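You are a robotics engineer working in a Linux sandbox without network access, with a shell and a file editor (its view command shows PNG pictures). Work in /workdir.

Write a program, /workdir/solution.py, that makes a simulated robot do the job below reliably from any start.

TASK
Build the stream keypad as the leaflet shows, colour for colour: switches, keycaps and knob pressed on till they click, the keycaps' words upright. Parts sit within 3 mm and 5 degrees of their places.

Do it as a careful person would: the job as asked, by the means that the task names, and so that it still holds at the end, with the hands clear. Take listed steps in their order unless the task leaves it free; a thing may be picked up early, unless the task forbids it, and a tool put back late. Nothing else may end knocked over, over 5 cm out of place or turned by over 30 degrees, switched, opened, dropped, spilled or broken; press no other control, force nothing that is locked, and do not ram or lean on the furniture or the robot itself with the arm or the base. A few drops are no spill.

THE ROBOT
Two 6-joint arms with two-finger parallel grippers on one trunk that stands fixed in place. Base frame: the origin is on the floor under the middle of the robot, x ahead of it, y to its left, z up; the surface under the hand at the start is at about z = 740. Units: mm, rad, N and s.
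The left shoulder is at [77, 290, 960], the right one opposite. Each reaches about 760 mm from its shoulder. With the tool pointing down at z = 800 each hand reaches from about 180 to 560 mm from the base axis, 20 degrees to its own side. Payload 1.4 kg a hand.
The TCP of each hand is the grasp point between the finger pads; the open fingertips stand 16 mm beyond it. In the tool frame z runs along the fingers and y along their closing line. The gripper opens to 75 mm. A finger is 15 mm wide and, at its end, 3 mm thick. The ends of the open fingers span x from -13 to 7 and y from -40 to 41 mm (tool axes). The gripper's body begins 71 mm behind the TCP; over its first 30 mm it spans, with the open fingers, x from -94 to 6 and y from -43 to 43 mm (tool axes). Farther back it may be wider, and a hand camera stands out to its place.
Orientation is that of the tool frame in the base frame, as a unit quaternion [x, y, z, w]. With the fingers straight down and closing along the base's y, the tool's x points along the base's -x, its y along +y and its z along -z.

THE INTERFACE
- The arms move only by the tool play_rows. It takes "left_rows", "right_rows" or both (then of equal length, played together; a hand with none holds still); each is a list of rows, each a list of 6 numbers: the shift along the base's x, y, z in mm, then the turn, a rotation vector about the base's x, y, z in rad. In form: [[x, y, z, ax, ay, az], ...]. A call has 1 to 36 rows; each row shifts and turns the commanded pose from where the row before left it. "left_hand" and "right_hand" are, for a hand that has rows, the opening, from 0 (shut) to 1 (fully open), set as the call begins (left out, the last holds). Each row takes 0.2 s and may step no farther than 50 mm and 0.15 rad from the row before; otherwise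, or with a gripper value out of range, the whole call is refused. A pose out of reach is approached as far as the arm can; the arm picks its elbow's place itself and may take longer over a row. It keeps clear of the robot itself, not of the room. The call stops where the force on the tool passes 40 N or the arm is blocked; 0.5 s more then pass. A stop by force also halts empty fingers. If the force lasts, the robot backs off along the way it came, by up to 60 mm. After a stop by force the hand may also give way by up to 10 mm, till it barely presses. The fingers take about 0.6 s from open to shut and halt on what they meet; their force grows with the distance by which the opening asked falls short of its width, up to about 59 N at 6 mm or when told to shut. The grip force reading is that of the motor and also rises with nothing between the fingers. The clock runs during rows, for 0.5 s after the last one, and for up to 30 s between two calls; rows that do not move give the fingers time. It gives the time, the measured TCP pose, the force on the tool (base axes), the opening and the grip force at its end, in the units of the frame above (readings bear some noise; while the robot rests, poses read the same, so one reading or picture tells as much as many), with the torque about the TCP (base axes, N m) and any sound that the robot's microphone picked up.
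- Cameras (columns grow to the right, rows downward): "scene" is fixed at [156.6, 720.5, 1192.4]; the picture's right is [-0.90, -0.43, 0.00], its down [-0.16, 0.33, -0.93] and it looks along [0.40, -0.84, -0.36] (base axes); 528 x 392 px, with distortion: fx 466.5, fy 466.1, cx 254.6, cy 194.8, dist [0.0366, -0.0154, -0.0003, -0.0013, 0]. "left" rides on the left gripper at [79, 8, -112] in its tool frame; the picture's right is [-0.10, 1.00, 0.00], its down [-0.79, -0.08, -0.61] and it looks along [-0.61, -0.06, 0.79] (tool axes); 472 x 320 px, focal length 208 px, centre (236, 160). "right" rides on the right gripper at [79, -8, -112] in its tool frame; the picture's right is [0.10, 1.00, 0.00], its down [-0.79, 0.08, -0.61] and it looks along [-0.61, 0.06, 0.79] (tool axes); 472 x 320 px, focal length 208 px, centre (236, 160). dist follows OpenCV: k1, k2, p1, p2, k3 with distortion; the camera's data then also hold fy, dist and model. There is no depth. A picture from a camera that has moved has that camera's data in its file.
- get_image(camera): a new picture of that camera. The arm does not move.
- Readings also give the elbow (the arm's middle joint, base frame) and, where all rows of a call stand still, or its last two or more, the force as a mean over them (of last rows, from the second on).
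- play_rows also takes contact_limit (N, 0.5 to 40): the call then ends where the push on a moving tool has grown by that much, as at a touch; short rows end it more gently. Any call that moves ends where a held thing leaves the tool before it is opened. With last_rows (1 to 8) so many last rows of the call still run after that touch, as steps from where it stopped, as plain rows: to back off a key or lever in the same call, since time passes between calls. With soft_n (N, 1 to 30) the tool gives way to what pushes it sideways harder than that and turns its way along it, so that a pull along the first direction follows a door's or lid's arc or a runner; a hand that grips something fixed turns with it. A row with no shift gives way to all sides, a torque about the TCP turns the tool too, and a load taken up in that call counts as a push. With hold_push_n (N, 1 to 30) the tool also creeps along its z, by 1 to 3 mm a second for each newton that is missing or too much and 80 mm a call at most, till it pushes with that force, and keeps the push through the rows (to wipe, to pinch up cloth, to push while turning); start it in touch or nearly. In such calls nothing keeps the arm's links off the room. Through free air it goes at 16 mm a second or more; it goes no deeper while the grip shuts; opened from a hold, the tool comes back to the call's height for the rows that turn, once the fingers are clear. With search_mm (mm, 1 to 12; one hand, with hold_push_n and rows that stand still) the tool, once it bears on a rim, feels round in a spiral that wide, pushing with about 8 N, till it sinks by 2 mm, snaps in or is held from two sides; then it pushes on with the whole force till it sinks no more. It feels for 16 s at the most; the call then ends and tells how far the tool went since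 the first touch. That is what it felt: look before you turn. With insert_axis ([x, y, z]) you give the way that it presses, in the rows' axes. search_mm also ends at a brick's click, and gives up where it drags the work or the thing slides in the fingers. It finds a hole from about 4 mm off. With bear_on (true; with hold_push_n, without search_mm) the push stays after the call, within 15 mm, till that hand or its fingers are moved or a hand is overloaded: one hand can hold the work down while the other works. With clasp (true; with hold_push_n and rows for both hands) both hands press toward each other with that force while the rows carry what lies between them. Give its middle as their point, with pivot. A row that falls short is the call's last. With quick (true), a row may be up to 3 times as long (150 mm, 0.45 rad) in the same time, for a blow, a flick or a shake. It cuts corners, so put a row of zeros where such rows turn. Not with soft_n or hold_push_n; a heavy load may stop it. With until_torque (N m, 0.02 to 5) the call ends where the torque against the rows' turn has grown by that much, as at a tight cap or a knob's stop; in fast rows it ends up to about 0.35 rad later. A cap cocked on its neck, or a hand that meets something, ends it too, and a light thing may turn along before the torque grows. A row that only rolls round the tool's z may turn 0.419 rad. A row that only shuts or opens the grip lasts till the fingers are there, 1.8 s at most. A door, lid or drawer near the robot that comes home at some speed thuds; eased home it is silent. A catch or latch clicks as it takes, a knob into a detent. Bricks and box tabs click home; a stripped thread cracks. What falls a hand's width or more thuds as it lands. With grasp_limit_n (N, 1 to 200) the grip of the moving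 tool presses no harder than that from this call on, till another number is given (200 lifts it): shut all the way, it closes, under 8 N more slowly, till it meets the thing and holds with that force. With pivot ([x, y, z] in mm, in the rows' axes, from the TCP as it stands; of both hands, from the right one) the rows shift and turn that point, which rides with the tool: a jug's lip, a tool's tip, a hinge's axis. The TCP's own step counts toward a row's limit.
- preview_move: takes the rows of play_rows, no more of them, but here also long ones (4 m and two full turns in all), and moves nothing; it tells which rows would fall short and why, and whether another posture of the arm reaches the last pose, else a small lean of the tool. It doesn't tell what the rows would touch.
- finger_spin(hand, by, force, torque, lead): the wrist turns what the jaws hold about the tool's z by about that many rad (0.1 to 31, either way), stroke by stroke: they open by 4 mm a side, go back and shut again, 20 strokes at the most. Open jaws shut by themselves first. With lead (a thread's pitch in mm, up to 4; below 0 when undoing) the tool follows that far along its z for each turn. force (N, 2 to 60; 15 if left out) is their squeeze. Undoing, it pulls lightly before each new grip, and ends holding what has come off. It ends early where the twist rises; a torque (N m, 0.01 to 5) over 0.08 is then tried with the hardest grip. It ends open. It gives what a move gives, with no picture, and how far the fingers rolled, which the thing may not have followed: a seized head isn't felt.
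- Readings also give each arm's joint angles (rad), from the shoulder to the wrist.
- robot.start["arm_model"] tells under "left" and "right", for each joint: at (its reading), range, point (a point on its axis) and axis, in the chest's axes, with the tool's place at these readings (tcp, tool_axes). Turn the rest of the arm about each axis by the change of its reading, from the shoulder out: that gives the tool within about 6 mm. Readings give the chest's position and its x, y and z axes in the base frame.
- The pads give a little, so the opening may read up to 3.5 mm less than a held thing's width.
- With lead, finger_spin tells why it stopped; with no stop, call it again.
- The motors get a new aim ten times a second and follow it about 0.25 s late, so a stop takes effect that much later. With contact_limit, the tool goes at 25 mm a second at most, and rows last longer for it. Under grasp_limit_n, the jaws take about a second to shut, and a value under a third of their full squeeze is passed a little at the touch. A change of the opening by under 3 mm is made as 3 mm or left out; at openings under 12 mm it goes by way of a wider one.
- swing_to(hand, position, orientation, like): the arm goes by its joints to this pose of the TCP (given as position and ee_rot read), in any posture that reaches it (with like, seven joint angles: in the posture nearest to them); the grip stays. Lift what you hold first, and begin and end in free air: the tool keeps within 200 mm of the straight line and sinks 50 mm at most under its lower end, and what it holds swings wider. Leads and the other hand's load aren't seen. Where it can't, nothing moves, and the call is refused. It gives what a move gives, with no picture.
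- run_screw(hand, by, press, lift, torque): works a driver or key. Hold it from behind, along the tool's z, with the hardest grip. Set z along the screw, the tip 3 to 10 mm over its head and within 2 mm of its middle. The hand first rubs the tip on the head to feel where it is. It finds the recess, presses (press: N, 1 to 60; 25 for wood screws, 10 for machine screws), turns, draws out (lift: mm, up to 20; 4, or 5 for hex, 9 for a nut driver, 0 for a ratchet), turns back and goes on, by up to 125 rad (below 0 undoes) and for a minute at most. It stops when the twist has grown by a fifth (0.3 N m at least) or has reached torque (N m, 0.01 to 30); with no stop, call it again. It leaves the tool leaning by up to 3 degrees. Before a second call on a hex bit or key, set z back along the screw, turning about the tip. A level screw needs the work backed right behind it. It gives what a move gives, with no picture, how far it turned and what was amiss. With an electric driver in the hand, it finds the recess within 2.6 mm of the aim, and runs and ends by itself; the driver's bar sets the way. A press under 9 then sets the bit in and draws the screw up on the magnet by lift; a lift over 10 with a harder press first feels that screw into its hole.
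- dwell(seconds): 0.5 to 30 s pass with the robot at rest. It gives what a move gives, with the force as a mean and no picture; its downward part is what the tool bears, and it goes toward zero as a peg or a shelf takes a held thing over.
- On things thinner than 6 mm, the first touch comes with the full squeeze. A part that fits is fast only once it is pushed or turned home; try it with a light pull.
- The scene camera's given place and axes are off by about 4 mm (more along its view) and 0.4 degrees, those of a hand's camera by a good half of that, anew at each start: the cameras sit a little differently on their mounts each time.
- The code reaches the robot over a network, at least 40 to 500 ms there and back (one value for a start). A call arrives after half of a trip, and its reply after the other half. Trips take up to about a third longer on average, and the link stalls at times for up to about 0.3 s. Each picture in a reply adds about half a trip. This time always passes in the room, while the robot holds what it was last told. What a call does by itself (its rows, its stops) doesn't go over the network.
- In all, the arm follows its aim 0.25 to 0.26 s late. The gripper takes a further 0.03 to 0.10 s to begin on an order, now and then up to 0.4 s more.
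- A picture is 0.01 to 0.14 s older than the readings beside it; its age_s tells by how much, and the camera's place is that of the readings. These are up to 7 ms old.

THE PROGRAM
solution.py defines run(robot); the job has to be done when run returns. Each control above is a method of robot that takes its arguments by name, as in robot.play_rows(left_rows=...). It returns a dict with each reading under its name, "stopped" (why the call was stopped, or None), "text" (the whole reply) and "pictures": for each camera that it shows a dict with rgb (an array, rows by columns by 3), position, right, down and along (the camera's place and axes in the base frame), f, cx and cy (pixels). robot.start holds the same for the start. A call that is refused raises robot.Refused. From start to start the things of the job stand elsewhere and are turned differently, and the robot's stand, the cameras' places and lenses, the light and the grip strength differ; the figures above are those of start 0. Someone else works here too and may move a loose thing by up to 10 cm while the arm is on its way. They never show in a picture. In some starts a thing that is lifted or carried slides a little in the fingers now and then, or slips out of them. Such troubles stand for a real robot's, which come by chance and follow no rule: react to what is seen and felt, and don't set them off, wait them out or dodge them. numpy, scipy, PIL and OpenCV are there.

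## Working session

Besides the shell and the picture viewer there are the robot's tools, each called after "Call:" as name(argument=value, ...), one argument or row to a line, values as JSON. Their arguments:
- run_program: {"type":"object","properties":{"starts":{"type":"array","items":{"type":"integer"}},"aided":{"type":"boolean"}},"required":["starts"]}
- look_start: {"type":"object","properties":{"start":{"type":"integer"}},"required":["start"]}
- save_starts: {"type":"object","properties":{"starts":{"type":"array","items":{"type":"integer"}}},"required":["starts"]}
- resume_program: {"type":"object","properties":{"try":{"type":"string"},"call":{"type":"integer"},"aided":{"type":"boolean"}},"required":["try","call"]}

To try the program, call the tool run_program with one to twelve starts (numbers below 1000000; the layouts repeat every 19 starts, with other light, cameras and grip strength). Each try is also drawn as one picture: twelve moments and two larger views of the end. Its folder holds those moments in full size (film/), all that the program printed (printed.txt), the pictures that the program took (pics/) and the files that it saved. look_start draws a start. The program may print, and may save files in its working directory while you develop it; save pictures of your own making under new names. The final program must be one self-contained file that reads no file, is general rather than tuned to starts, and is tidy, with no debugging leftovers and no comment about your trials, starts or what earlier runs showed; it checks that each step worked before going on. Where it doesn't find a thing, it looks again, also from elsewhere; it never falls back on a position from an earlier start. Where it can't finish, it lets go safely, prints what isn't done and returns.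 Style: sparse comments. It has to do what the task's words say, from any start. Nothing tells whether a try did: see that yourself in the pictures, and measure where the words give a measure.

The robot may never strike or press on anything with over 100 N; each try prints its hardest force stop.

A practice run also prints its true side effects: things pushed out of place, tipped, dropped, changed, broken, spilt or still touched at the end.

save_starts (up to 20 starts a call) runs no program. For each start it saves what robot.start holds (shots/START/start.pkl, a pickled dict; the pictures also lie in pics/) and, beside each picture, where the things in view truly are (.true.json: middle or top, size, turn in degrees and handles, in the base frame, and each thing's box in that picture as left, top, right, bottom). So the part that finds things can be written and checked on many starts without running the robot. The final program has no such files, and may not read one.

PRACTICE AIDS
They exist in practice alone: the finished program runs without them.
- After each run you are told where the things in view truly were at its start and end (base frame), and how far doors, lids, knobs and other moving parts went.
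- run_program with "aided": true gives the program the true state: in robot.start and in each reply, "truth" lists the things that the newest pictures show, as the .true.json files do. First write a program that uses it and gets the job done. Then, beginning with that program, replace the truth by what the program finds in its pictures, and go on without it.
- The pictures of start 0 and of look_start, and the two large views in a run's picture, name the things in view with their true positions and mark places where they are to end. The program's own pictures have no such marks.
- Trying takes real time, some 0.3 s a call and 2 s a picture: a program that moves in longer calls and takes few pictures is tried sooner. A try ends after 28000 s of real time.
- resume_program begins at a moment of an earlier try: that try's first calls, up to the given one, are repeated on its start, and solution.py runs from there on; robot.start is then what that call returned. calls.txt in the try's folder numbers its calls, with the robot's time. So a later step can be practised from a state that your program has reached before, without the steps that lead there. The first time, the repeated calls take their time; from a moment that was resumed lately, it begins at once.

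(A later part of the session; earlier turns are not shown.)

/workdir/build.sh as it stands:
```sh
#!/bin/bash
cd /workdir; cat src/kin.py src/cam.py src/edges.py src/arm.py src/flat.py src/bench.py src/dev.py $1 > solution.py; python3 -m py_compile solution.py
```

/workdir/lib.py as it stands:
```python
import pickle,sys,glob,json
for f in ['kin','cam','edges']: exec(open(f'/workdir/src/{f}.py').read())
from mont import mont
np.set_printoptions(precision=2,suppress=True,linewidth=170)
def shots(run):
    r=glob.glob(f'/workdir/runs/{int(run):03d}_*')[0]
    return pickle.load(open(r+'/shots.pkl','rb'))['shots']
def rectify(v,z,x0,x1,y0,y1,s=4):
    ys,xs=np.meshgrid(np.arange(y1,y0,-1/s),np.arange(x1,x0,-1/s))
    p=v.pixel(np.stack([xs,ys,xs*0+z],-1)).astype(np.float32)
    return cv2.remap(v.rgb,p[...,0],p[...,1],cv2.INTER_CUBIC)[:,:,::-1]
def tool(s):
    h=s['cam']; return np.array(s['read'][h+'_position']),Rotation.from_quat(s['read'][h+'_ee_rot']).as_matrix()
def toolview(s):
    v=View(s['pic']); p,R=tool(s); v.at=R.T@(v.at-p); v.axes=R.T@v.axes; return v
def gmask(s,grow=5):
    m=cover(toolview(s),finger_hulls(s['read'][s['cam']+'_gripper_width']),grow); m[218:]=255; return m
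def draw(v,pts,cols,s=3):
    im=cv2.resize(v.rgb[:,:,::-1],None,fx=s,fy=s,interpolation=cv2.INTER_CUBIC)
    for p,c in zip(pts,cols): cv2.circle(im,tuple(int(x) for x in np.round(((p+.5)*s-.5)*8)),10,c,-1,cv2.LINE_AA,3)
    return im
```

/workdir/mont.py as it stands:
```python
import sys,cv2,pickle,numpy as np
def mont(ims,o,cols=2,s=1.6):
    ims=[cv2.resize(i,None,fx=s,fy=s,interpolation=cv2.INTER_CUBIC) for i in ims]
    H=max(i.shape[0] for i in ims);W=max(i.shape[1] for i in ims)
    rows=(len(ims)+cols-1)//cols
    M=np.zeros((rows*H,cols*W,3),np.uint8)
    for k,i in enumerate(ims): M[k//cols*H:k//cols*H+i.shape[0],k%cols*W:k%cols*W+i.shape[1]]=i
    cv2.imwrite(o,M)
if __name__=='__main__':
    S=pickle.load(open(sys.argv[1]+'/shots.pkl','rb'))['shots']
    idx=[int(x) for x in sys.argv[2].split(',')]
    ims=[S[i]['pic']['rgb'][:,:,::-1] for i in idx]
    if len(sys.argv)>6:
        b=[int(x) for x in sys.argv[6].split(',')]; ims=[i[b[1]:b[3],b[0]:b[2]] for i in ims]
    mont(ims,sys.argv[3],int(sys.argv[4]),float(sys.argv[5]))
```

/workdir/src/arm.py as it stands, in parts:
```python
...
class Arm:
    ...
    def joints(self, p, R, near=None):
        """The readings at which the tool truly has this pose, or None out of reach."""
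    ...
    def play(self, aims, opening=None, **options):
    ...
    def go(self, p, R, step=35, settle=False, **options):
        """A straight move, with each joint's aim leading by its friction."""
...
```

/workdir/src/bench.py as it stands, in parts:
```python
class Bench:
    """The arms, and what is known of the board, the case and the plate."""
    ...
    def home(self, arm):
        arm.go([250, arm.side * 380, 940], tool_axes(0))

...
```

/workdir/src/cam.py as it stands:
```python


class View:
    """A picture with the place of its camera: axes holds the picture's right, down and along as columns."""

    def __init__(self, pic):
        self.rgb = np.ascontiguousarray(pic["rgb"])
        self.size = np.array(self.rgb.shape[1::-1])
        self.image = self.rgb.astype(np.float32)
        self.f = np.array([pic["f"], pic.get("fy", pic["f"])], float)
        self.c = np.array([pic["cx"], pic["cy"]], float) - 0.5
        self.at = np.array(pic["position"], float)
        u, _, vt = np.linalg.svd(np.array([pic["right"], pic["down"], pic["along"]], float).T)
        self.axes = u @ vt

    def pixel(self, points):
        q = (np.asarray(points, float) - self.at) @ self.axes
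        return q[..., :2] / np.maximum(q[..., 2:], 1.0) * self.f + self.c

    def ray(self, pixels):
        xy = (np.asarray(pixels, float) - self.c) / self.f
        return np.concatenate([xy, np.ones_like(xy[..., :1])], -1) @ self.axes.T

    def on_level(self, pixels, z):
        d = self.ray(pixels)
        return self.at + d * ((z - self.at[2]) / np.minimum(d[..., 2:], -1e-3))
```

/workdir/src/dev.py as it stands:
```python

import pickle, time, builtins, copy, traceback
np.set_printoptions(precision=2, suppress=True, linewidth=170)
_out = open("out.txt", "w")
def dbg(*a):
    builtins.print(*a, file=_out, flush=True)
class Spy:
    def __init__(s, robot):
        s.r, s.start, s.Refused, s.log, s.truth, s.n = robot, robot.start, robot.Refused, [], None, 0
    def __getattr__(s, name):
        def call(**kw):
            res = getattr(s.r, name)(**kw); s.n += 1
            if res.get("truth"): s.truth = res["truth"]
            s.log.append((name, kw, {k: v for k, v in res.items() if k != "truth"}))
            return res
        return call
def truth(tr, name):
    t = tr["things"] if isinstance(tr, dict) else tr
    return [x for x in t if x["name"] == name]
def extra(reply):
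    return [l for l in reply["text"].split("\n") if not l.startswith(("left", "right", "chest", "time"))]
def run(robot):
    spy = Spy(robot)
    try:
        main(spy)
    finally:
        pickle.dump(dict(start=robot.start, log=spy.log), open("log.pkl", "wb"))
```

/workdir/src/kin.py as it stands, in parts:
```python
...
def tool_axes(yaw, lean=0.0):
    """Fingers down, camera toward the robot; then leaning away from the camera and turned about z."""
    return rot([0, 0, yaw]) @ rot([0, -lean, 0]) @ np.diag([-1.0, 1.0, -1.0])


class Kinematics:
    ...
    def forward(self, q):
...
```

```bash
cd /workdir; python3 - <<'E'
from lib import *
for r in (3,5,7):
    S=shots(r); print(r,len(S),[ (i,s.get('tag'),s['cam'][0]) for i,s in enumerate(S)]); print(S[0].keys())
E
cat e3.py | head -60
```

```text
3 13 [(0, 'leaflet', 'r'), (1, 'leaflet', 'r'), (2, 'leaflet', 'r'), (3, 'case', 'r'), (4, '', 's'), (5, 'case', 'r'), (6, 'case', 'r'), (7, 'sw', 'r'), (8, 'sw', 'r'), (9, 'cap', 'r'), (10, 'cap', 'r'), (11, 'knob', 'r'), (12, '', 's')]
dict_keys(['cam', 'tag', 'pic', 'read'])
5 20 [(0, 'case', 'r'), (1, 'case', 'r'), (2, 'case', 'r'), (3, 'case', 'r'), (4, 'case', 'r'), (5, 'case', 'r'), (6, 'plate', 'r'), (7, 'leaflet', 'r'), (8, 'leaflet', 'r'), (9, '', 'r'), (10, 'case', 'r'), (11, 'plate', 'r'), (12, '', 'r'), (13, 'sw', 'r'), (14, 'sw', 'r'), (15, 'sw', 'r'), (16, 'cap', 'r'), (17, 'cap', 'r'), (18, 'cap', 'r'), (19, 'knob', 'r')]
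dict_keys(['cam', 'tag', 'pic', 'read'])
7 44 [(0, 'finger', 'r'), (1, 'finger', 'r'), (2, 'finger', 'r'), (3, 'finger', 'r'), (4, 'plain', 'r'), (5, 'dither', 'r'), (6, 'plain', 'r'), (7, 'plain', 'r'), (8, 'dither', 'r'), (9, 'plain', 'r'), (10, 'plain', 'r'), (11, 'dither', 'r'), (12, 'plain', 'r'), (13, 'plain', 'r'), (14, 'dither', 'r'), (15, 'plain', 'r'), (16, 'plain', 'r'), (17, 'dither', 'r'), (18, 'plain', 'r'), (19, 'plain', 'r'), (20, 'dither', 'r'), (21, 'plain', 'r'), (22, 'finger', 'l'), (23, 'finger', 'l'), (24, 'finger', 'l'), (25, 'finger', 'l'), (26, 'plain', 'l'), (27, 'dither', 'l'), (28, 'plain', 'l'), (29, 'plain', 'l'), (30, 'dither', 'l'), (31, 'plain', 'l'), (32, 'plain', 'l'), (33, 'dither', 'l'), (34, 'plain', 'l'), (35, 'plain', 'l'), (36, 'dither', 'l'), (37, 'plain', 'l'), (38, 'plain', 'l'), (39, 'dither', 'l'), (40, 'plain', 'l'), (41, 'plain', 'l'), (42, 'dither', 'l'), (43, 'plain', 'l')]
dict_keys(['cam', 'tag', 'pic', 'read'])
def run(robot):
    D = Dev(robot)
    rad = np.radians
    K = Kinematics(robot.start["arm_model"]["right"], np.array(robot.start["chest position"]))
    def rep(tag):
        q = np.array(D.last["right_joint angles"])[K.use]
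        qc, e = K.inverse(*D.cmd["right"], q)
        pm, Rm = D.pose("right")
        print(tag, "err", pm - D.cmd["right"][0], "dq(mrad)", (1000 * (q - qc)).round(0), "F", D.last["right_force"])
    def dither(q0, amp, n=16, per=2):
        rows = []
        pp, RR = D.cmd["right"]
        for i in range(n + 1):
            a = (1 - i / n) * (-1) ** (i // per)
            p1, R1, _ = K.forward(q0 + a * amp)
            rows.append([float(x) for x in np.r_[p1 - pp, rotvec(R1 @ RR.T)]])
            pp, RR = p1, R1
        D.note(robot.play_rows(right_rows=rows)); D.cmd["right"] = (pp, RR)
    D.go("left", [200, 420, 950])
    R0 = tool_axes(0, 0)
    p = np.array([400, -150, 830.0])
    D.go("right", p, R0)
    q0, _ = K.inverse(p, R0)
    amp = np.array([.014, .038, .026, -.016, .01, .018])
    rng = np.random.default_rng(0)
    for n, per in ((16, 2), (32, 2), (24, 1), (24, 3)):
        for r in range(4):
            dither(q0 + rng.normal(0, .006, 6), amp, n, per); rep((n, per))
    def look(p, yaw, lean, tag, **kw):
        D.go("right", p, tool_axes(rad(yaw), rad(lean)), **kw); D.shot("right", tag)
    look([480, -50, 900], 0, 0, "case")
    look([560, -20, 860], 0, 20, "case")
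    look([560, -20, 820], 0, 20, "case")
    look([590, -50, 810], 0, 35, "case")
    look([590, 30, 810], 0, 40, "case")
    look([650, -20, 820], 0, 45, "case")
    look([680, -50, 810], 0, 45, "plate")
    look([680, -100, 880], 0, 55, "leaflet")
    look([680, -30, 900], 0, 55, "leaflet")
    look([560, -30, 850], 0, 20, "")
    look([550, -20, 830], 70, 20, "case")
    look([600, -20, 820], 90, 35, "plate")
    look([450, -50, 850], 0, 0, "")
    look([350, -56, 790], 0, 30, "sw")
    look([360, -56, 775], 0, 40, "sw")
    look([320, -122, 775], 0, 40, "sw")
    look([320, 13, 775], 0, 40, "cap")
    look([320, 13, 820], 0, 20, "cap")
    look([440, -200, 800], 0, 20, "cap")
    look([520, -189, 790], 0, 40, "knob")
    D.save()
```

```bash
cd /workdir; python3 mont.py runs/005_start4 13,14,15,16,17,19 v/a.png 2 1.7
```

```text
(no output)
```

View /workdir/v/a.png

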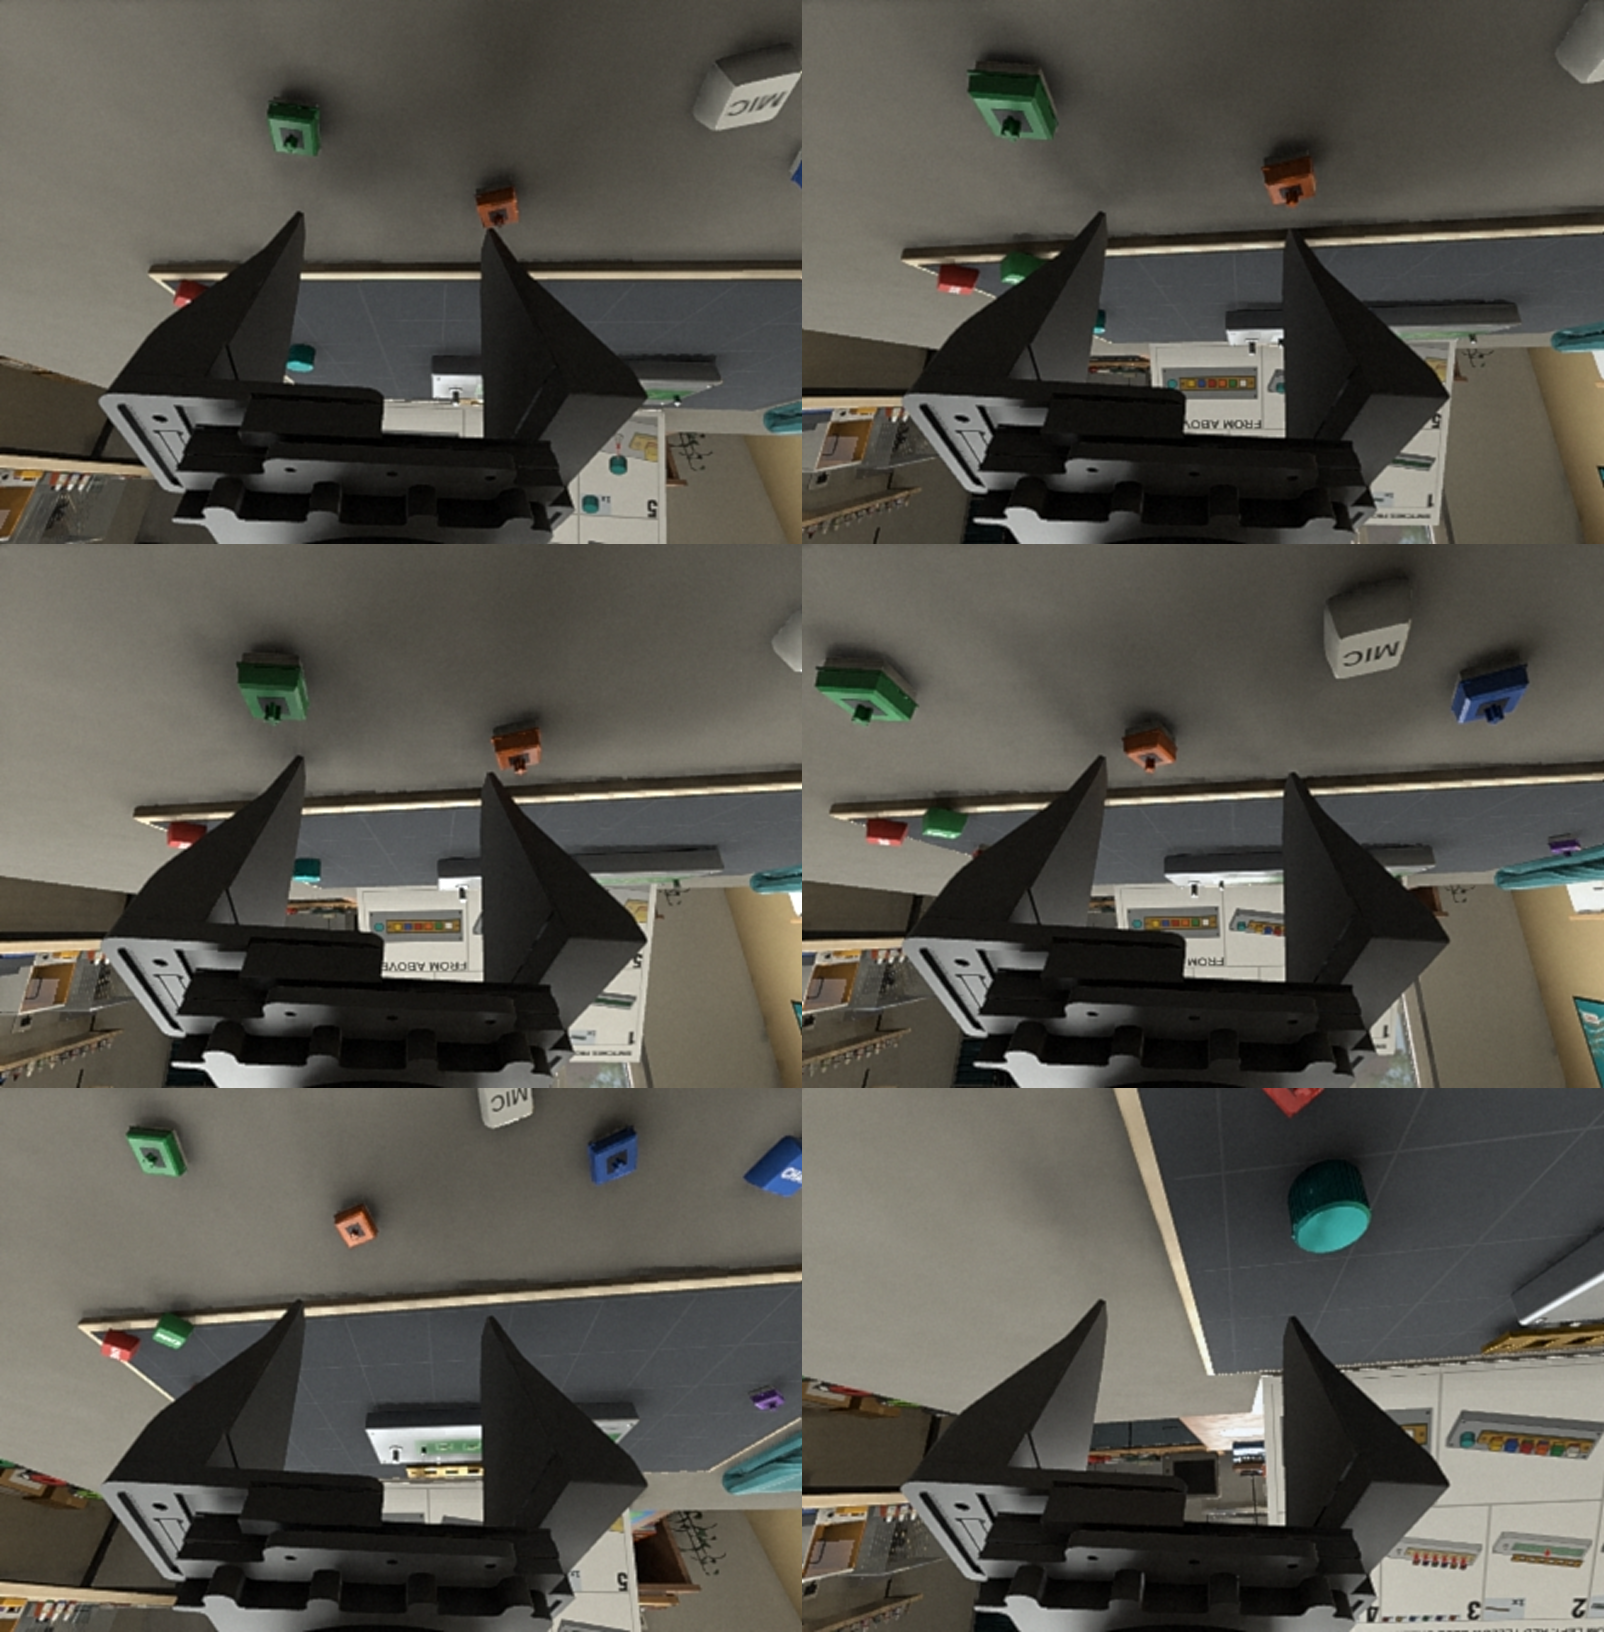

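```bash
cd /workdir; cat > hy2.py <<'E'
from lib import *
np.set_printoptions(precision=2,suppress=True,linewidth=190)
r=sys.argv[1]
rec=pickle.load(open(r+'/rec.pkl','rb')); L=pickle.load(open(r+'/log.pkl','rb')); st=L['start']
K=Kinematics(st['arm_model']['left'],np.array(st['chest position']))
reps=[x[2] for x in L['log'] if x[0]=='play_rows'][-len(rec):]
print(reps[5]['text']); print(reps[5].keys())
T=[];G=[]
for x,rp in zip(rec,reps):
    p,R,J=K.forward(x['q']); J=J*np.r_[[1e-3]*3,[1]*3][:,None]
    T.append(J.T@np.r_[rp['left_force'],rp['left_ft_torque']]); G.append((x['aim']-x['q'])*1e3)
T=np.array(T);G=np.array(G)
for j in range(6):
    A=np.c_[G[:,j],np.ones(len(G))]; c=np.linalg.lstsq(A,T[:,j],rcond=None)[0]; print(j,'kp',c[0]*1e3,'zero at',-c[1]/c[0],'res Nm',np.std(A@c-T[:,j]))
print(np.c_[G[:15,0],T[:15,0],G[75:,1],T[75:,1],G[45:60,3],T[45:60,3]])
E
python3 hy2.py runs/010_start4
```

```text
time: 41.2
left_position: [456.0, 61.8, 822.9]
left_ee_rot: [-0.005, 0.996, -0.007, 0.093]
left_force: [0.2, -1.0, -0.6]
left_mean force: [0.15, -0.64, 0.53]
left_ft_torque: [-0.01, -0.03, 0.03]
left_gripper_width: 75.0
left_gripper_force: 0.1
left_joint angles: [0.524, 0.841, 0.0, 1.244, 0.89, 1.653, 0.527]
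left_elbow: [247.9, 191.8, 1136.1]
right_position: [248.8, -379.9, 940.3]
right_ee_rot: [0.001, 1.0, 0.002, 0.003]
right_force: [1.3, -0.3, 0.4]
right_mean force: [1.68, -0.72, 0.49]
right_ft_torque: [0.03, -0.04, 0.01]
right_gripper_width: 75.0
right_gripper_force: 0.1
right_joint angles: [-0.333, -0.089, 0.0, 2.066, 1.159, 1.566, -0.332]
right_elbow: [56.9, -299.0, 1223.0]
left joints allow a turn about the tool's z of: [2.618, -1.571]
chest position: [-0.1, 0.1, 960.1]
chest axes: [[1.0, 0.0, 0.0], [0.0, 1.0, 0.0], [0.0, 0.0, 1.0]]
dict_keys(['stopped', 'text', 'time', 'left_position', 'left_ee_rot', 'left_force', 'left_mean force', 'left_ft_torque', 'left_gripper_width', 'left_gripper_force', 'left_joint angles', 'left_elbow', 'right_position', 'right_ee_rot', 'right_force', 'right_mean force', 'right_ft_torque', 'right_gripper_width', 'right_gripper_force', 'right_joint angles', 'right_elbow', "left joints allow a turn about the tool's z of", 'chest position', 'chest axes', 'pictures'])
0 kp -22.80055557898865 zero at 2.5605838768504072 res Nm 0.2372423494479926
1 kp -4.76589385850374 zero at 7.421839471687799 res Nm 0.4215567720998815
2 kp -72.67286619723266 zero at -0.2512099739681036 res Nm 0.5554114172153097
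3 kp -24.105275535450506 zero at 1.025037081238083 res Nm 0.4334231024262503
4 kp -5.867847003522203 zero at 2.147974489925617 res Nm 0.08869076569561583
5 kp -3.5580931205770807 zero at 1.6498549850378756 res Nm 0.050574382681581584
[[  6.36  -0.16  20.28  -0.25   8.11  -0.02]
 [  3.56   0.32  11.62   0.03   4.21   0.31]
 [  1.48   0.27  -1.27   0.68  -0.89  -0.32]
 [ -0.69  -0.19 -13.58  -0.47  -6.11   0.36]
 [ -4.08   0.31 -23.87   0.83 -12.04   0.89]
 [ -6.4    0.32 -27.06  -0.01  -8.33  -0.02]
 [ -6.73   0.01 -30.01  -0.23 -12.17   0.31]
 [ -4.62   0.47 -35.38   0.69 -20.91   0.83]
 [ -4.26   0.24 -22.46  -0.4   -6.32  -0.51]
 [ -0.25  -0.24  -1.97  -0.04   1.04   0.98]
 [  1.99   0.09  11.55  -0.55   7.96  -0.32]
 [  5.97   0.02  21.69  -0.73  13.25  -0.6 ]
 [  8.65  -0.5   23.8    0.17   4.67   0.58]
 [  7.84  -0.2   17.5    0.56   9.59  -0.  ]
 [  8.93   0.25  21.06   0.39  10.84   0.24]]
```

```bash
cd /workdir; cat > e7.py <<'E'
def main(robot):
    B = Bench(robot); b = B.belief; L, Rt = B.arms; rad = np.radians
    B.home(L); B.home(Rt)
    A = Rt; rng = np.random.default_rng(0)
    W = np.array([0.016, 0.044, 0.03, -0.018, 0.012, 0.02])
    pats = {"base": (1, 0, 16, 2), "big": (1.4, 0.25, 16, 2), "slow": (1.2, 0.3, 28, 2), "fast": (1.8, 0.3, 16, 1), "fastlong": (1.8, 0.3, 32, 1)}
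    for p, lean in (([500, -120, 800], 15), ([330, -100, 790], 0)):
        R = tool_axes(0, rad(lean)); A.go(np.array(p) + [0, 0, 30], R)
        for name, (hi, lo, n, per) in pats.items():
            E = []
            for i in range(7):
                q = A.joints(p + rng.normal(0, 3, 3), R)
                A.play([q + W * (hi + (lo - hi) * k / n) * np.cos(np.pi / per * k) for k in range(n)] + [q, q])
                J = A.kin.forward(q)[2]
                E.append(np.r_[(A.q - q) * 1e3, J[:3] @ (A.q - q)])
            E = np.array(E); dbg(p, "%9s" % name, "mean", E.mean(0).round(1), "sd", E.std(0).round(1))
        for name, d, n in (("down12", [0, 0, 12], 4), ("down6", [0, 0, 6], 3), ("diag", [-8, 4, 10], 5)):
            E = []
            for i in range(7):
                t = p + rng.normal(0, 3, 3); q = A.joints(t, R); q1 = A.joints(t + d, R); q2 = A.joints(t + 2 * np.array(d), R)
                lead = np.sign(q - q1) * A.friction * [1, 1, .6, .7, 1, 1]
                A.play([q2 - lead, q2 - lead] + [q2 + (q - q2) * (1 - (1 - k / (n + 2)) ** 2) + lead for k in range(1, n + 3)])
                J = A.kin.forward(q)[2]
                E.append(np.r_[(A.q - q) * 1e3, J[:3] @ (A.q - q)])
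            E = np.array(E); dbg(p, "%9s" % name, "mean", E.mean(0).round(1), "sd", E.std(0).round(1), (q - q1) * 1e3)
E
./build.sh e7.py
```

```text
(no output)
```

Call:
run_program(
  starts=[0,4,7],
  aided=true,
)

```text
start 0: the program ran to its end; ended at 585 s after 130 calls; force stops 0; side effects: none; picture: runs/011_start0/film.png
truly, at the start (base frame, mm): keypad case middle [627.0, -20.0, 766.0], turned -90.0 degrees; switch plate middle [717.0, -20.0, 759.0], turned -90.0 degrees; keypad switch middle [530.0, -266.0, 757.0], turned -91.0 degrees; stream keycap middle [416.0, 138.0, 745.0], turned 162.0 degrees; keypad switch middle [377.0, 92.0, 748.0], turned 156.0 degrees; stream keycap middle [450.0, -149.0, 745.0], turned -4.0 degrees; keypad switch middle [447.0, 61.0, 747.0], turned 177.0 degrees; stream keycap middle [383.0, -72.0, 745.0], turned 47.0 degrees; keypad switch middle [475.0, -227.0, 757.0], turned 63.0 degrees; stream keycap middle [419.0, -207.0, 745.0], turned -124.0 degrees; keypad switch middle [494.0, -17.0, 757.0], turned -85.0 degrees; stream keycap middle [457.0, 214.0, 752.0], turned 47.0 degrees; keypad switch middle [418.0, 1.0, 748.0], turned -61.0 degrees; stream keycap middle [536.0, 167.0, 754.0], turned -118.0 degrees; volume knob middle [367.0, -153.0, 748.0], turned -178.0 degrees; keypad work board middle [622.0, -20.0, 748.0], turned -90.0 degrees
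truly, at the end (base frame, mm): keypad case middle [627.0, -20.0, 766.0], turned -90.0 degrees; switch plate middle [717.0, -20.0, 759.0], turned -90.0 degrees; keypad switch middle [530.0, -266.0, 757.0], turned -91.0 degrees; stream keycap middle [416.0, 138.0, 745.0], turned 162.0 degrees; keypad switch middle [377.0, 92.0, 748.0], turned 156.0 degrees; stream keycap middle [450.0, -149.0, 745.0], turned -4.0 degrees; keypad switch middle [447.0, 61.0, 747.0], turned 177.0 degrees; stream keycap middle [383.0, -72.0, 745.0], turned 47.0 degrees; keypad switch middle [475.0, -227.0, 757.0], turned 63.0 degrees; stream keycap middle [419.0, -207.0, 745.0], turned -124.0 degrees; stream keycap middle [457.0, 214.0, 752.0], turned 47.0 degrees; keypad switch middle [418.0, 1.0, 748.0], turned -61.0 degrees; stream keycap middle [536.0, 167.0, 754.0], turned -118.0 degrees; volume knob middle [367.0, -153.0, 748.0], turned -178.0 degrees; keypad work board middle [622.0, -20.0, 748.0], turned -90.0 degrees; teal t-shirt middle [652.0, 420.0, 751.0], its own corners (two of the hem, then the upper outer ends) [[495.0, 374.0, 749.0], [495.0, 466.0, 750.0], [597.0, 520.0, 750.0], [597.0, 319.0, 750.0]], the middle of its top edge [469.0, 420.0, 742.0], 28% lying open

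start 4: the program ran to its end; ended at 565 s after 129 calls; force stops 1, the hardest at 63 N; side effects: none; picture: runs/011_start4/film.png
truly, at the start (base frame, mm): keypad case middle [527.0, 30.0, 766.0], turned -90.0 degrees; switch plate middle [617.0, 30.0, 759.0], turned -90.0 degrees; keypad switch middle [439.0, -204.0, 757.0], turned -138.0 degrees; stream keycap middle [267.0, 13.0, 745.0], turned -77.0 degrees; keypad switch middle [349.0, 193.0, 748.0], turned 176.0 degrees; stream keycap middle [367.0, -178.0, 754.0], turned -142.0 degrees; keypad switch middle [292.0, 58.0, 748.0], turned 21.0 degrees; stream keycap middle [383.0, 257.0, 754.0], turned 34.0 degrees; keypad switch middle [271.0, -122.0, 748.0], turned -12.0 degrees; stream keycap middle [377.0, -222.0, 754.0], turned -45.0 degrees; keypad switch middle [484.0, 234.0, 757.0], turned -130.0 degrees; stream keycap middle [306.0, 131.0, 745.0], turned 69.0 degrees; keypad switch middle [309.0, -56.0, 748.0], turned -164.0 degrees; stream keycap middle [262.0, 151.0, 745.0], turned 0.0 degrees; volume knob middle [482.0, -189.0, 757.0], turned -52.0 degrees; keypad work board middle [522.0, 30.0, 748.0], turned -90.0 degrees
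truly, at the end (base frame, mm): keypad case middle [527.0, 30.0, 766.0], turned -90.0 degrees; switch plate middle [617.0, 30.0, 759.0], turned -90.0 degrees; keypad switch middle [439.0, -204.0, 757.0], turned -139.0 degrees; stream keycap middle [267.0, 13.0, 745.0], turned -77.0 degrees; keypad switch middle [349.0, 193.0, 748.0], turned 176.0 degrees; stream keycap middle [367.0, -178.0, 754.0], turned -142.0 degrees; keypad switch middle [292.0, 58.0, 748.0], turned 21.0 degrees; stream keycap middle [383.0, 257.0, 754.0], turned 34.0 degrees; keypad switch middle [271.0, -122.0, 748.0], turned -12.0 degrees; stream keycap middle [377.0, -222.0, 754.0], turned -45.0 degrees; keypad switch middle [484.0, 234.0, 757.0], turned -130.0 degrees; stream keycap middle [306.0, 131.0, 745.0], turned 69.0 degrees; keypad switch middle [309.0, -56.0, 748.0], turned -164.0 degrees; stream keycap middle [262.0, 151.0, 745.0], turned 0.0 degrees; volume knob middle [482.0, -189.0, 757.0], turned -52.0 degrees; keypad work board middle [522.0, 30.0, 748.0], turned -90.0 degrees

start 7: the program ran to its end; ended at 619 s after 130 calls; force stops 0; side effects: none; picture: runs/011_start7/film.png
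truly, at the start (base frame, mm): keypad case middle [633.0, 43.0, 766.0], turned -89.0 degrees; switch plate middle [723.0, 44.0, 759.0], turned -89.0 degrees; keypad switch middle [507.0, -49.0, 757.0], turned 115.0 degrees; stream keycap middle [548.0, 262.0, 754.0], turned -68.0 degrees; keypad switch middle [416.0, 188.0, 748.0], turned -89.0 degrees; stream keycap middle [609.0, -165.0, 754.0], turned 139.0 degrees; keypad switch middle [546.0, 15.0, 757.0], turned -82.0 degrees; stream keycap middle [389.0, -20.0, 745.0], turned 64.0 degrees; keypad switch middle [550.0, -268.0, 747.0], turned -108.0 degrees; stream keycap middle [525.0, -213.0, 754.0], turned 26.0 degrees; keypad switch middle [415.0, 151.0, 748.0], turned -120.0 degrees; stream keycap middle [435.0, 0.0, 745.0], turned 142.0 degrees; keypad switch middle [449.0, 184.0, 747.0], turned -159.0 degrees; stream keycap middle [585.0, 249.0, 754.0], turned 116.0 degrees; volume knob middle [425.0, -71.0, 748.0], turned -70.0 degrees; keypad work board middle [628.0, 43.0, 748.0], turned -89.0 degrees
truly, at the end (base frame, mm): keypad case middle [633.0, 43.0, 766.0], turned -89.0 degrees; switch plate middle [723.0, 44.0, 759.0], turned -89.0 degrees; keypad switch middle [507.0, -49.0, 757.0], turned 115.0 degrees; stream keycap middle [548.0, 262.0, 754.0], turned -68.0 degrees; keypad switch middle [416.0, 188.0, 748.0], turned -89.0 degrees; stream keycap middle [609.0, -165.0, 754.0], turned 139.0 degrees; keypad switch middle [546.0, 15.0, 757.0], turned -82.0 degrees; stream keycap middle [389.0, -20.0, 745.0], turned 64.0 degrees; keypad switch middle [550.0, -268.0, 747.0], turned -108.0 degrees; stream keycap middle [525.0, -213.0, 754.0], turned 26.0 degrees; keypad switch middle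 [415.0, 151.0, 748.0], turned -120.0 degrees; stream keycap middle [435.0, 0.0, 745.0], turned 142.0 degrees; keypad switch middle [449.0, 184.0, 747.0], turned -159.0 degrees; stream keycap middle [585.0, 249.0, 754.0], turned 116.0 degrees; volume knob middle [425.0, -71.0, 748.0], turned -70.0 degrees; keypad work board middle [628.0, 43.0, 748.0], turned -89.0 degrees
```

```bash
cd /workdir; for s in 0 4 7; do echo $s; cut -c1-200 runs/011_start$s/out.txt | sed 's/\[500, -120, 800\]/far/; s/\[330, -100, 790\]/near/; s/  */ /g'; done
```

```text
0
far base mean [-0.3 4. 4. -0.4 -0.7 1.6 -1.7 -0.7 -2.8] sd [1.3 3.4 3.1 1.8 0.7 2.3 1. 0.7 1.7]
far big mean [ 0.3 5.5 2.7 -0.8 0.3 1.7 -1.5 -0.4 -3.2] sd [1.2 3.1 3.1 1.4 1.3 1.6 1.1 0.8 1.9]
far slow mean [-0.4 3.2 4. -0.5 0.2 1.3 -1.5 -0.8 -2.5] sd [0.8 2.5 2.6 0.9 0.8 1.3 0.8 0.4 1.2]
far fast mean [ 0.5 3.8 7. -3.7 1.4 1.9 -1.9 -0.7 -3.5] sd [0.7 3.9 6.8 4.4 0.8 1.6 1.5 0.7 2.2]
far fastlong mean [ 1.6 -0.3 13.1 -6.3 -0. 3.1 -2.8 -0.2 -3.1] sd [1.5 3.3 2.5 1.8 0.7 1.7 0.9 0.4 1.4]
far down12 mean [-0.7 -6. 8.9 -4. -0.7 2.7 -0.9 -0.5 0.6] sd [2.9 2.9 1.6 2.5 1.7 3.1 1.2 1. 1.2] [ 0. 18. 17.79 -35.79 0. 0. ]
far down6 mean [ 1.5 -3.5 3.5 -2. -1. 4. -0.4 0.9 0.7] sd [1.2 3.3 6. 6.1 1.5 3.6 0.5 0.4 0.3] [ -0.01 9.22 8.35 -17.6 -0. -0.01]
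far diag mean [ 4.1 -8.1 20.7 -4.9 0.6 5.9 -4.8 0.3 -1.5] sd [0.7 3.1 4.2 2.9 0.9 1.8 0.5 0.3 0.5] [-14.33 38.41 -28.24 -11.59 -3.34 -13.99]
near base mean [ 5.8 -3.7 9.2 -1.9 2.9 6.4 -3. 0.1 -0.5] sd [1.1 1.8 2.7 1.5 0.6 2.8 0.8 0.5 0.6]
near big mean [ 6.4 -0.6 5.2 -0.7 2.1 7.3 -2.5 0.8 -0.8] sd [2. 3.5 2.8 1.9 0.8 1.7 1. 0.8 1.3]
near slow mean [ 6.7 -1.5 7.1 -1.8 2.1 7.6 -2.9 0.7 -0.8] sd [1. 1.7 2.4 1.3 0.7 2. 0.8 0.6 0.7]
near fast mean [ 7.2 -3.8 10.2 -2.3 2.2 7.4 -3.6 0.4 -0.6] sd [1.4 2.5 3.9 1.9 0.8 1.5 1.3 0.6 1. ]
near fastlong mean [ 6. -2.4 15.2 -4.7 3.8 8.5 -4.5 -0.9 -2. ] sd [1.5 6. 3.9 3.2 1.9 1.4 1.3 0.8 1.8]
near down12 mean [ 5.3 -6.7 14.2 -8.8 4.3 7.1 -2.6 -0.1 -0.7] sd [2.2 3.7 4.5 4.1 1. 2.5 0.6 0.5 0.6] [ 0. 25.92 14.13 -40.05 0. -0. ]
near down6 mean [ 7.1 -7.4 13. -6.8 3.9 7.6 -2.9 0.5 -0.2] sd [2.1 2. 2.2 2.1 0.6 4.8 0.8 0.5 0.6] [ -0. 12.93 6.87 -19.8 -0. -0. ]
near diag mean [ 7.6 -7.2 18.9 -6.6 4.5 11.4 -4.9 -0.5 -1.2] sd [1.8 2.1 3.6 3. 1.3 2.9 0.7 0.3 0.4] [-20.89 35.89 -12.52 -23.37 -0. -20.89]
4
far base mean [-0.8 2. 4.2 -1.5 0.8 0.4 -1. -1. -1.9] sd [0.6 2.9 1.7 2.5 0.6 2.4 0.9 0.3 1.1]
far big mean [-0.5 4.5 4.2 -0.9 0.8 1.2 -1.6 -1. -3.1] sd [0.8 2.2 2.3 1.5 0.5 1. 0.6 0.5 1. ]
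far slow mean [-0.8 2. 5.2 -1.4 0.6 0.6 -1.4 -1.1 -2.2] sd [0.3 1.2 2.8 1.1 1.1 1.1 0.8 0.5 1.1]
far fast mean [-0.7 -0.4 10. -4.3 0.5 0.9 -1.9 -1.2 -2.3] sd [0.8 2.6 4.7 2.4 0.8 1.7 1. 0.3 1. ]
far fastlong mean [ 2.8 1.3 13.5 -5.8 0.3 -0.1 -3.5 -0.1 -3.9] sd [2.9 3.5 9.4 3.3 2.1 7.7 2.9 0.6 3.3]
far down12 mean [ 2.3 -1.8 -0.6 4.3 -0.2 -3.5 -0.9 0.7 0.9] sd [2.7 1.3 2.1 2.5 1.1 2.2 0.6 1.3 0.3] [ 0. 18. 17.8 -35.8 0. 0. ]
far down6 mean [ 3.8 -1.1 3.7 0.1 -0.4 -3.1 -1.7 1.2 -0.4] sd [4.3 3.4 5.5 4.6 1.5 4.4 0.8 2. 1. ] [ 0. 9.28 8.23 -17.5 -0.01 0. ]
far diag mean [ 4.8 -4.8 20.6 -2.3 2.6 -2.5 -5.8 -0.5 -3. ] sd [1.2 2.7 5.2 4.9 1.4 1.3 0.3 0.5 0.2] [-14.36 38.28 -27.99 -11.69 -3.45 -14.01]
near base mean [ 8.1 4. 5.3 -3.8 1.3 0.7 -3. 1.1 -2.3] sd [1.1 1.3 1.4 1.9 0.9 1.4 0.5 0.4 0.5]
near big mean [ 7.4 5.9 3.7 -4.5 0.5 0.9 -2.6 1.2 -2.7] sd [1. 0.9 2.5 1.2 0.7 1.6 0.6 0.8 0.6]
near slow mean [ 8. 5.3 4.3 -3.6 0.5 0.5 -3. 1.2 -2.5] sd [1.2 1. 1.2 1.2 0.7 1.6 0.5 0.6 0.5]
near fast mean [ 8.2 1.9 6.8 -5.7 1.7 -0.4 -2.8 1.1 -2. ] sd [0.6 1.6 2.6 2.6 0.8 1.2 0.6 0.5 0.3]
near fastlong mean [ 7.2 2. 12. -5.6 4.6 1.6 -4.1 -0.6 -2.9] sd [1.6 5.1 3. 2.5 1.5 1.9 0.6 0.8 1.6]
near down12 mean [ 7.7 -2.2 8.9 -2.6 4.1 0.8 -3.3 0.2 -1. ] sd [2.7 1.6 1.9 1.9 1.1 1.9 0.6 0.7 0.4] [ 0. 25.93 14.14 -40.06 0. -0. ]
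near down6 mean [ 7. -1.5 7.9 -1.8 4.4 -0.1 -3. -0. -1. ] sd [2.6 1.4 2.8 2.4 1. 1.4 0.6 0.9 0.6] [ -0. 12.93 6.87 -19.8 0. -0. ]
near diag mean [ 8.1 -2.7 15.5 -2.8 5.6 2.8 -5.2 -1.1 -2. ] sd [1. 1.4 1.8 1.6 1.6 0.7 0.4 0.3 0.3] [-20.9 35.9 -12.52 -23.38 0. -20.9 ]
7
far base mean [-0.5 3.7 1.1 2.3 -3.6 -1.2 -1.6 -0.3 -2. ] sd [1.7 6.2 5.3 2.2 2.2 2.7 1.3 0.6 2.6]
far big mean [ 0.6 7.6 2.4 0.1 -0.1 0.1 -2. -0.5 -4.1] sd [1.1 3.6 9.9 5.9 1.5 1.2 2.2 0.6 2.7]
far slow mean [-0.6 3. 4.5 1.6 -1.1 -1.5 -2.1 -1. -2.5] sd [1.2 2.5 3.7 3.2 0.8 1.7 1. 0.3 1.6]
far fast mean [-0.1 0.3 6.1 -1.2 -0.9 -0.9 -1.7 -0.6 -1.7] sd [2. 3.4 9.4 5.5 1. 1.9 1.7 1.3 2.5]
far fastlong mean [ 1.4 -4.3 13.1 -3.8 -0.4 1.3 -2.8 -0.3 -1.3] sd [2. 3.7 7.1 4.2 0.8 1.6 1.9 0.6 2. ]
far down12 mean [ 0. -7.7 6.6 1. -0.7 -1.3 -1.2 -0.4 1.8] sd [3.5 3.1 5.5 4.5 0.7 3. 0.9 1.6 0.5] [ -0. 17.98 17.82 -35.8 0. 0. ]
far down6 mean [ 1.7 -7.6 10.3 0.6 -1.2 0.9 -2.5 0.1 0.8] sd [2.2 2.6 8.7 4.1 1.1 2.9 1.8 0.9 1.4] [ -0. 9.2 8.37 -17.57 -0. -0. ]
far diag mean [ 3.6 -7.1 18.2 1.3 -0.1 2.6 -5.5 -0.3 -1.4] sd [1.1 2.4 5.3 4.4 0.8 3.1 0.5 0.5 0.6] [-14.36 38.26 -27.94 -11.71 -3.45 -14.01]
near base mean [ 5.9 -1.2 9. 0.6 5.9 4.6 -3.5 -0.9 -1.3] sd [1.3 2.5 3.8 2.9 0.8 2.7 0.8 0.8 0.9]
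near big mean [ 7.3 0.3 1.7 3. 3.4 6.6 -2.3 1. -0.3] sd [1.5 1.6 5.4 3.9 0.9 1.1 1.1 1.2 0.6]
near slow mean [ 4.9 -2.1 8. 0. 2.2 3.5 -3.1 -0.3 -0.7] sd [1.2 2.2 2. 1.4 0.3 2.8 0.3 0.6 0.6]
near fast mean [ 5. -2.7 8.9 -0.8 3.1 3.6 -3.1 -0.5 -0.7] sd [1.6 3.3 5.2 2.4 1. 2.1 1.6 0.8 1.4]
near fastlong mean [ 5.5 -2.8 11.4 -2.8 4.8 6. -3.4 -0.7 -1.2] sd [1.9 7.2 7. 5.1 1.8 1.8 1. 1.2 2. ]
near down12 mean [ 6.8 -6.2 13.2 -7.5 8.1 5.4 -2.6 -0.3 -0.7] sd [2. 3.1 2.7 2. 0.9 1.6 0.8 0.4 0.8] [ 0. 25.91 14.16 -40.06 0. -0. ]
near down6 mean [ 4.8 -7.1 12.2 -4.3 7.3 7.1 -2.4 -0.8 -0.1] sd [2. 2.1 3.9 3.9 1. 2.9 0.7 0.7 0.4] [ -0. 12.92 6.88 -19.8 -0. -0. ]
near diag mean [ 6.5 -7.9 21.4 -5. 8.6 9.3 -5.4 -2.1 -1.5] sd [1.7 2. 4. 4.2 0.9 3.3 0.3 0.8 0.5] [-20.9 35.88 -12.48 -23.4 0. -20.9 ]
```

```bash
cd /workdir; python3 - <<'E'
from lib import *
S=shots(5)
def crop(i,c,r=42): 
    im=S[i]['pic']['rgb'][:,:,::-1]; im=cv2.copyMakeBorder(im,r,r,r,r,0); im=im[c[1]:c[1]+2*r,c[0]:c[0]+2*r]
    return np.clip((im/255.)**0.7*290,0,255).astype(np.uint8)
mont([crop(14,(123,60)),crop(15,(160,85)),crop(16,(38,85)),crop(16,(405,88)),crop(16,(333,50)),crop(13,(438,52)),crop(19,(310,70)),crop(17,(360,38))],'v/a.png',4,4)
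E
```

```text
(no output)
```

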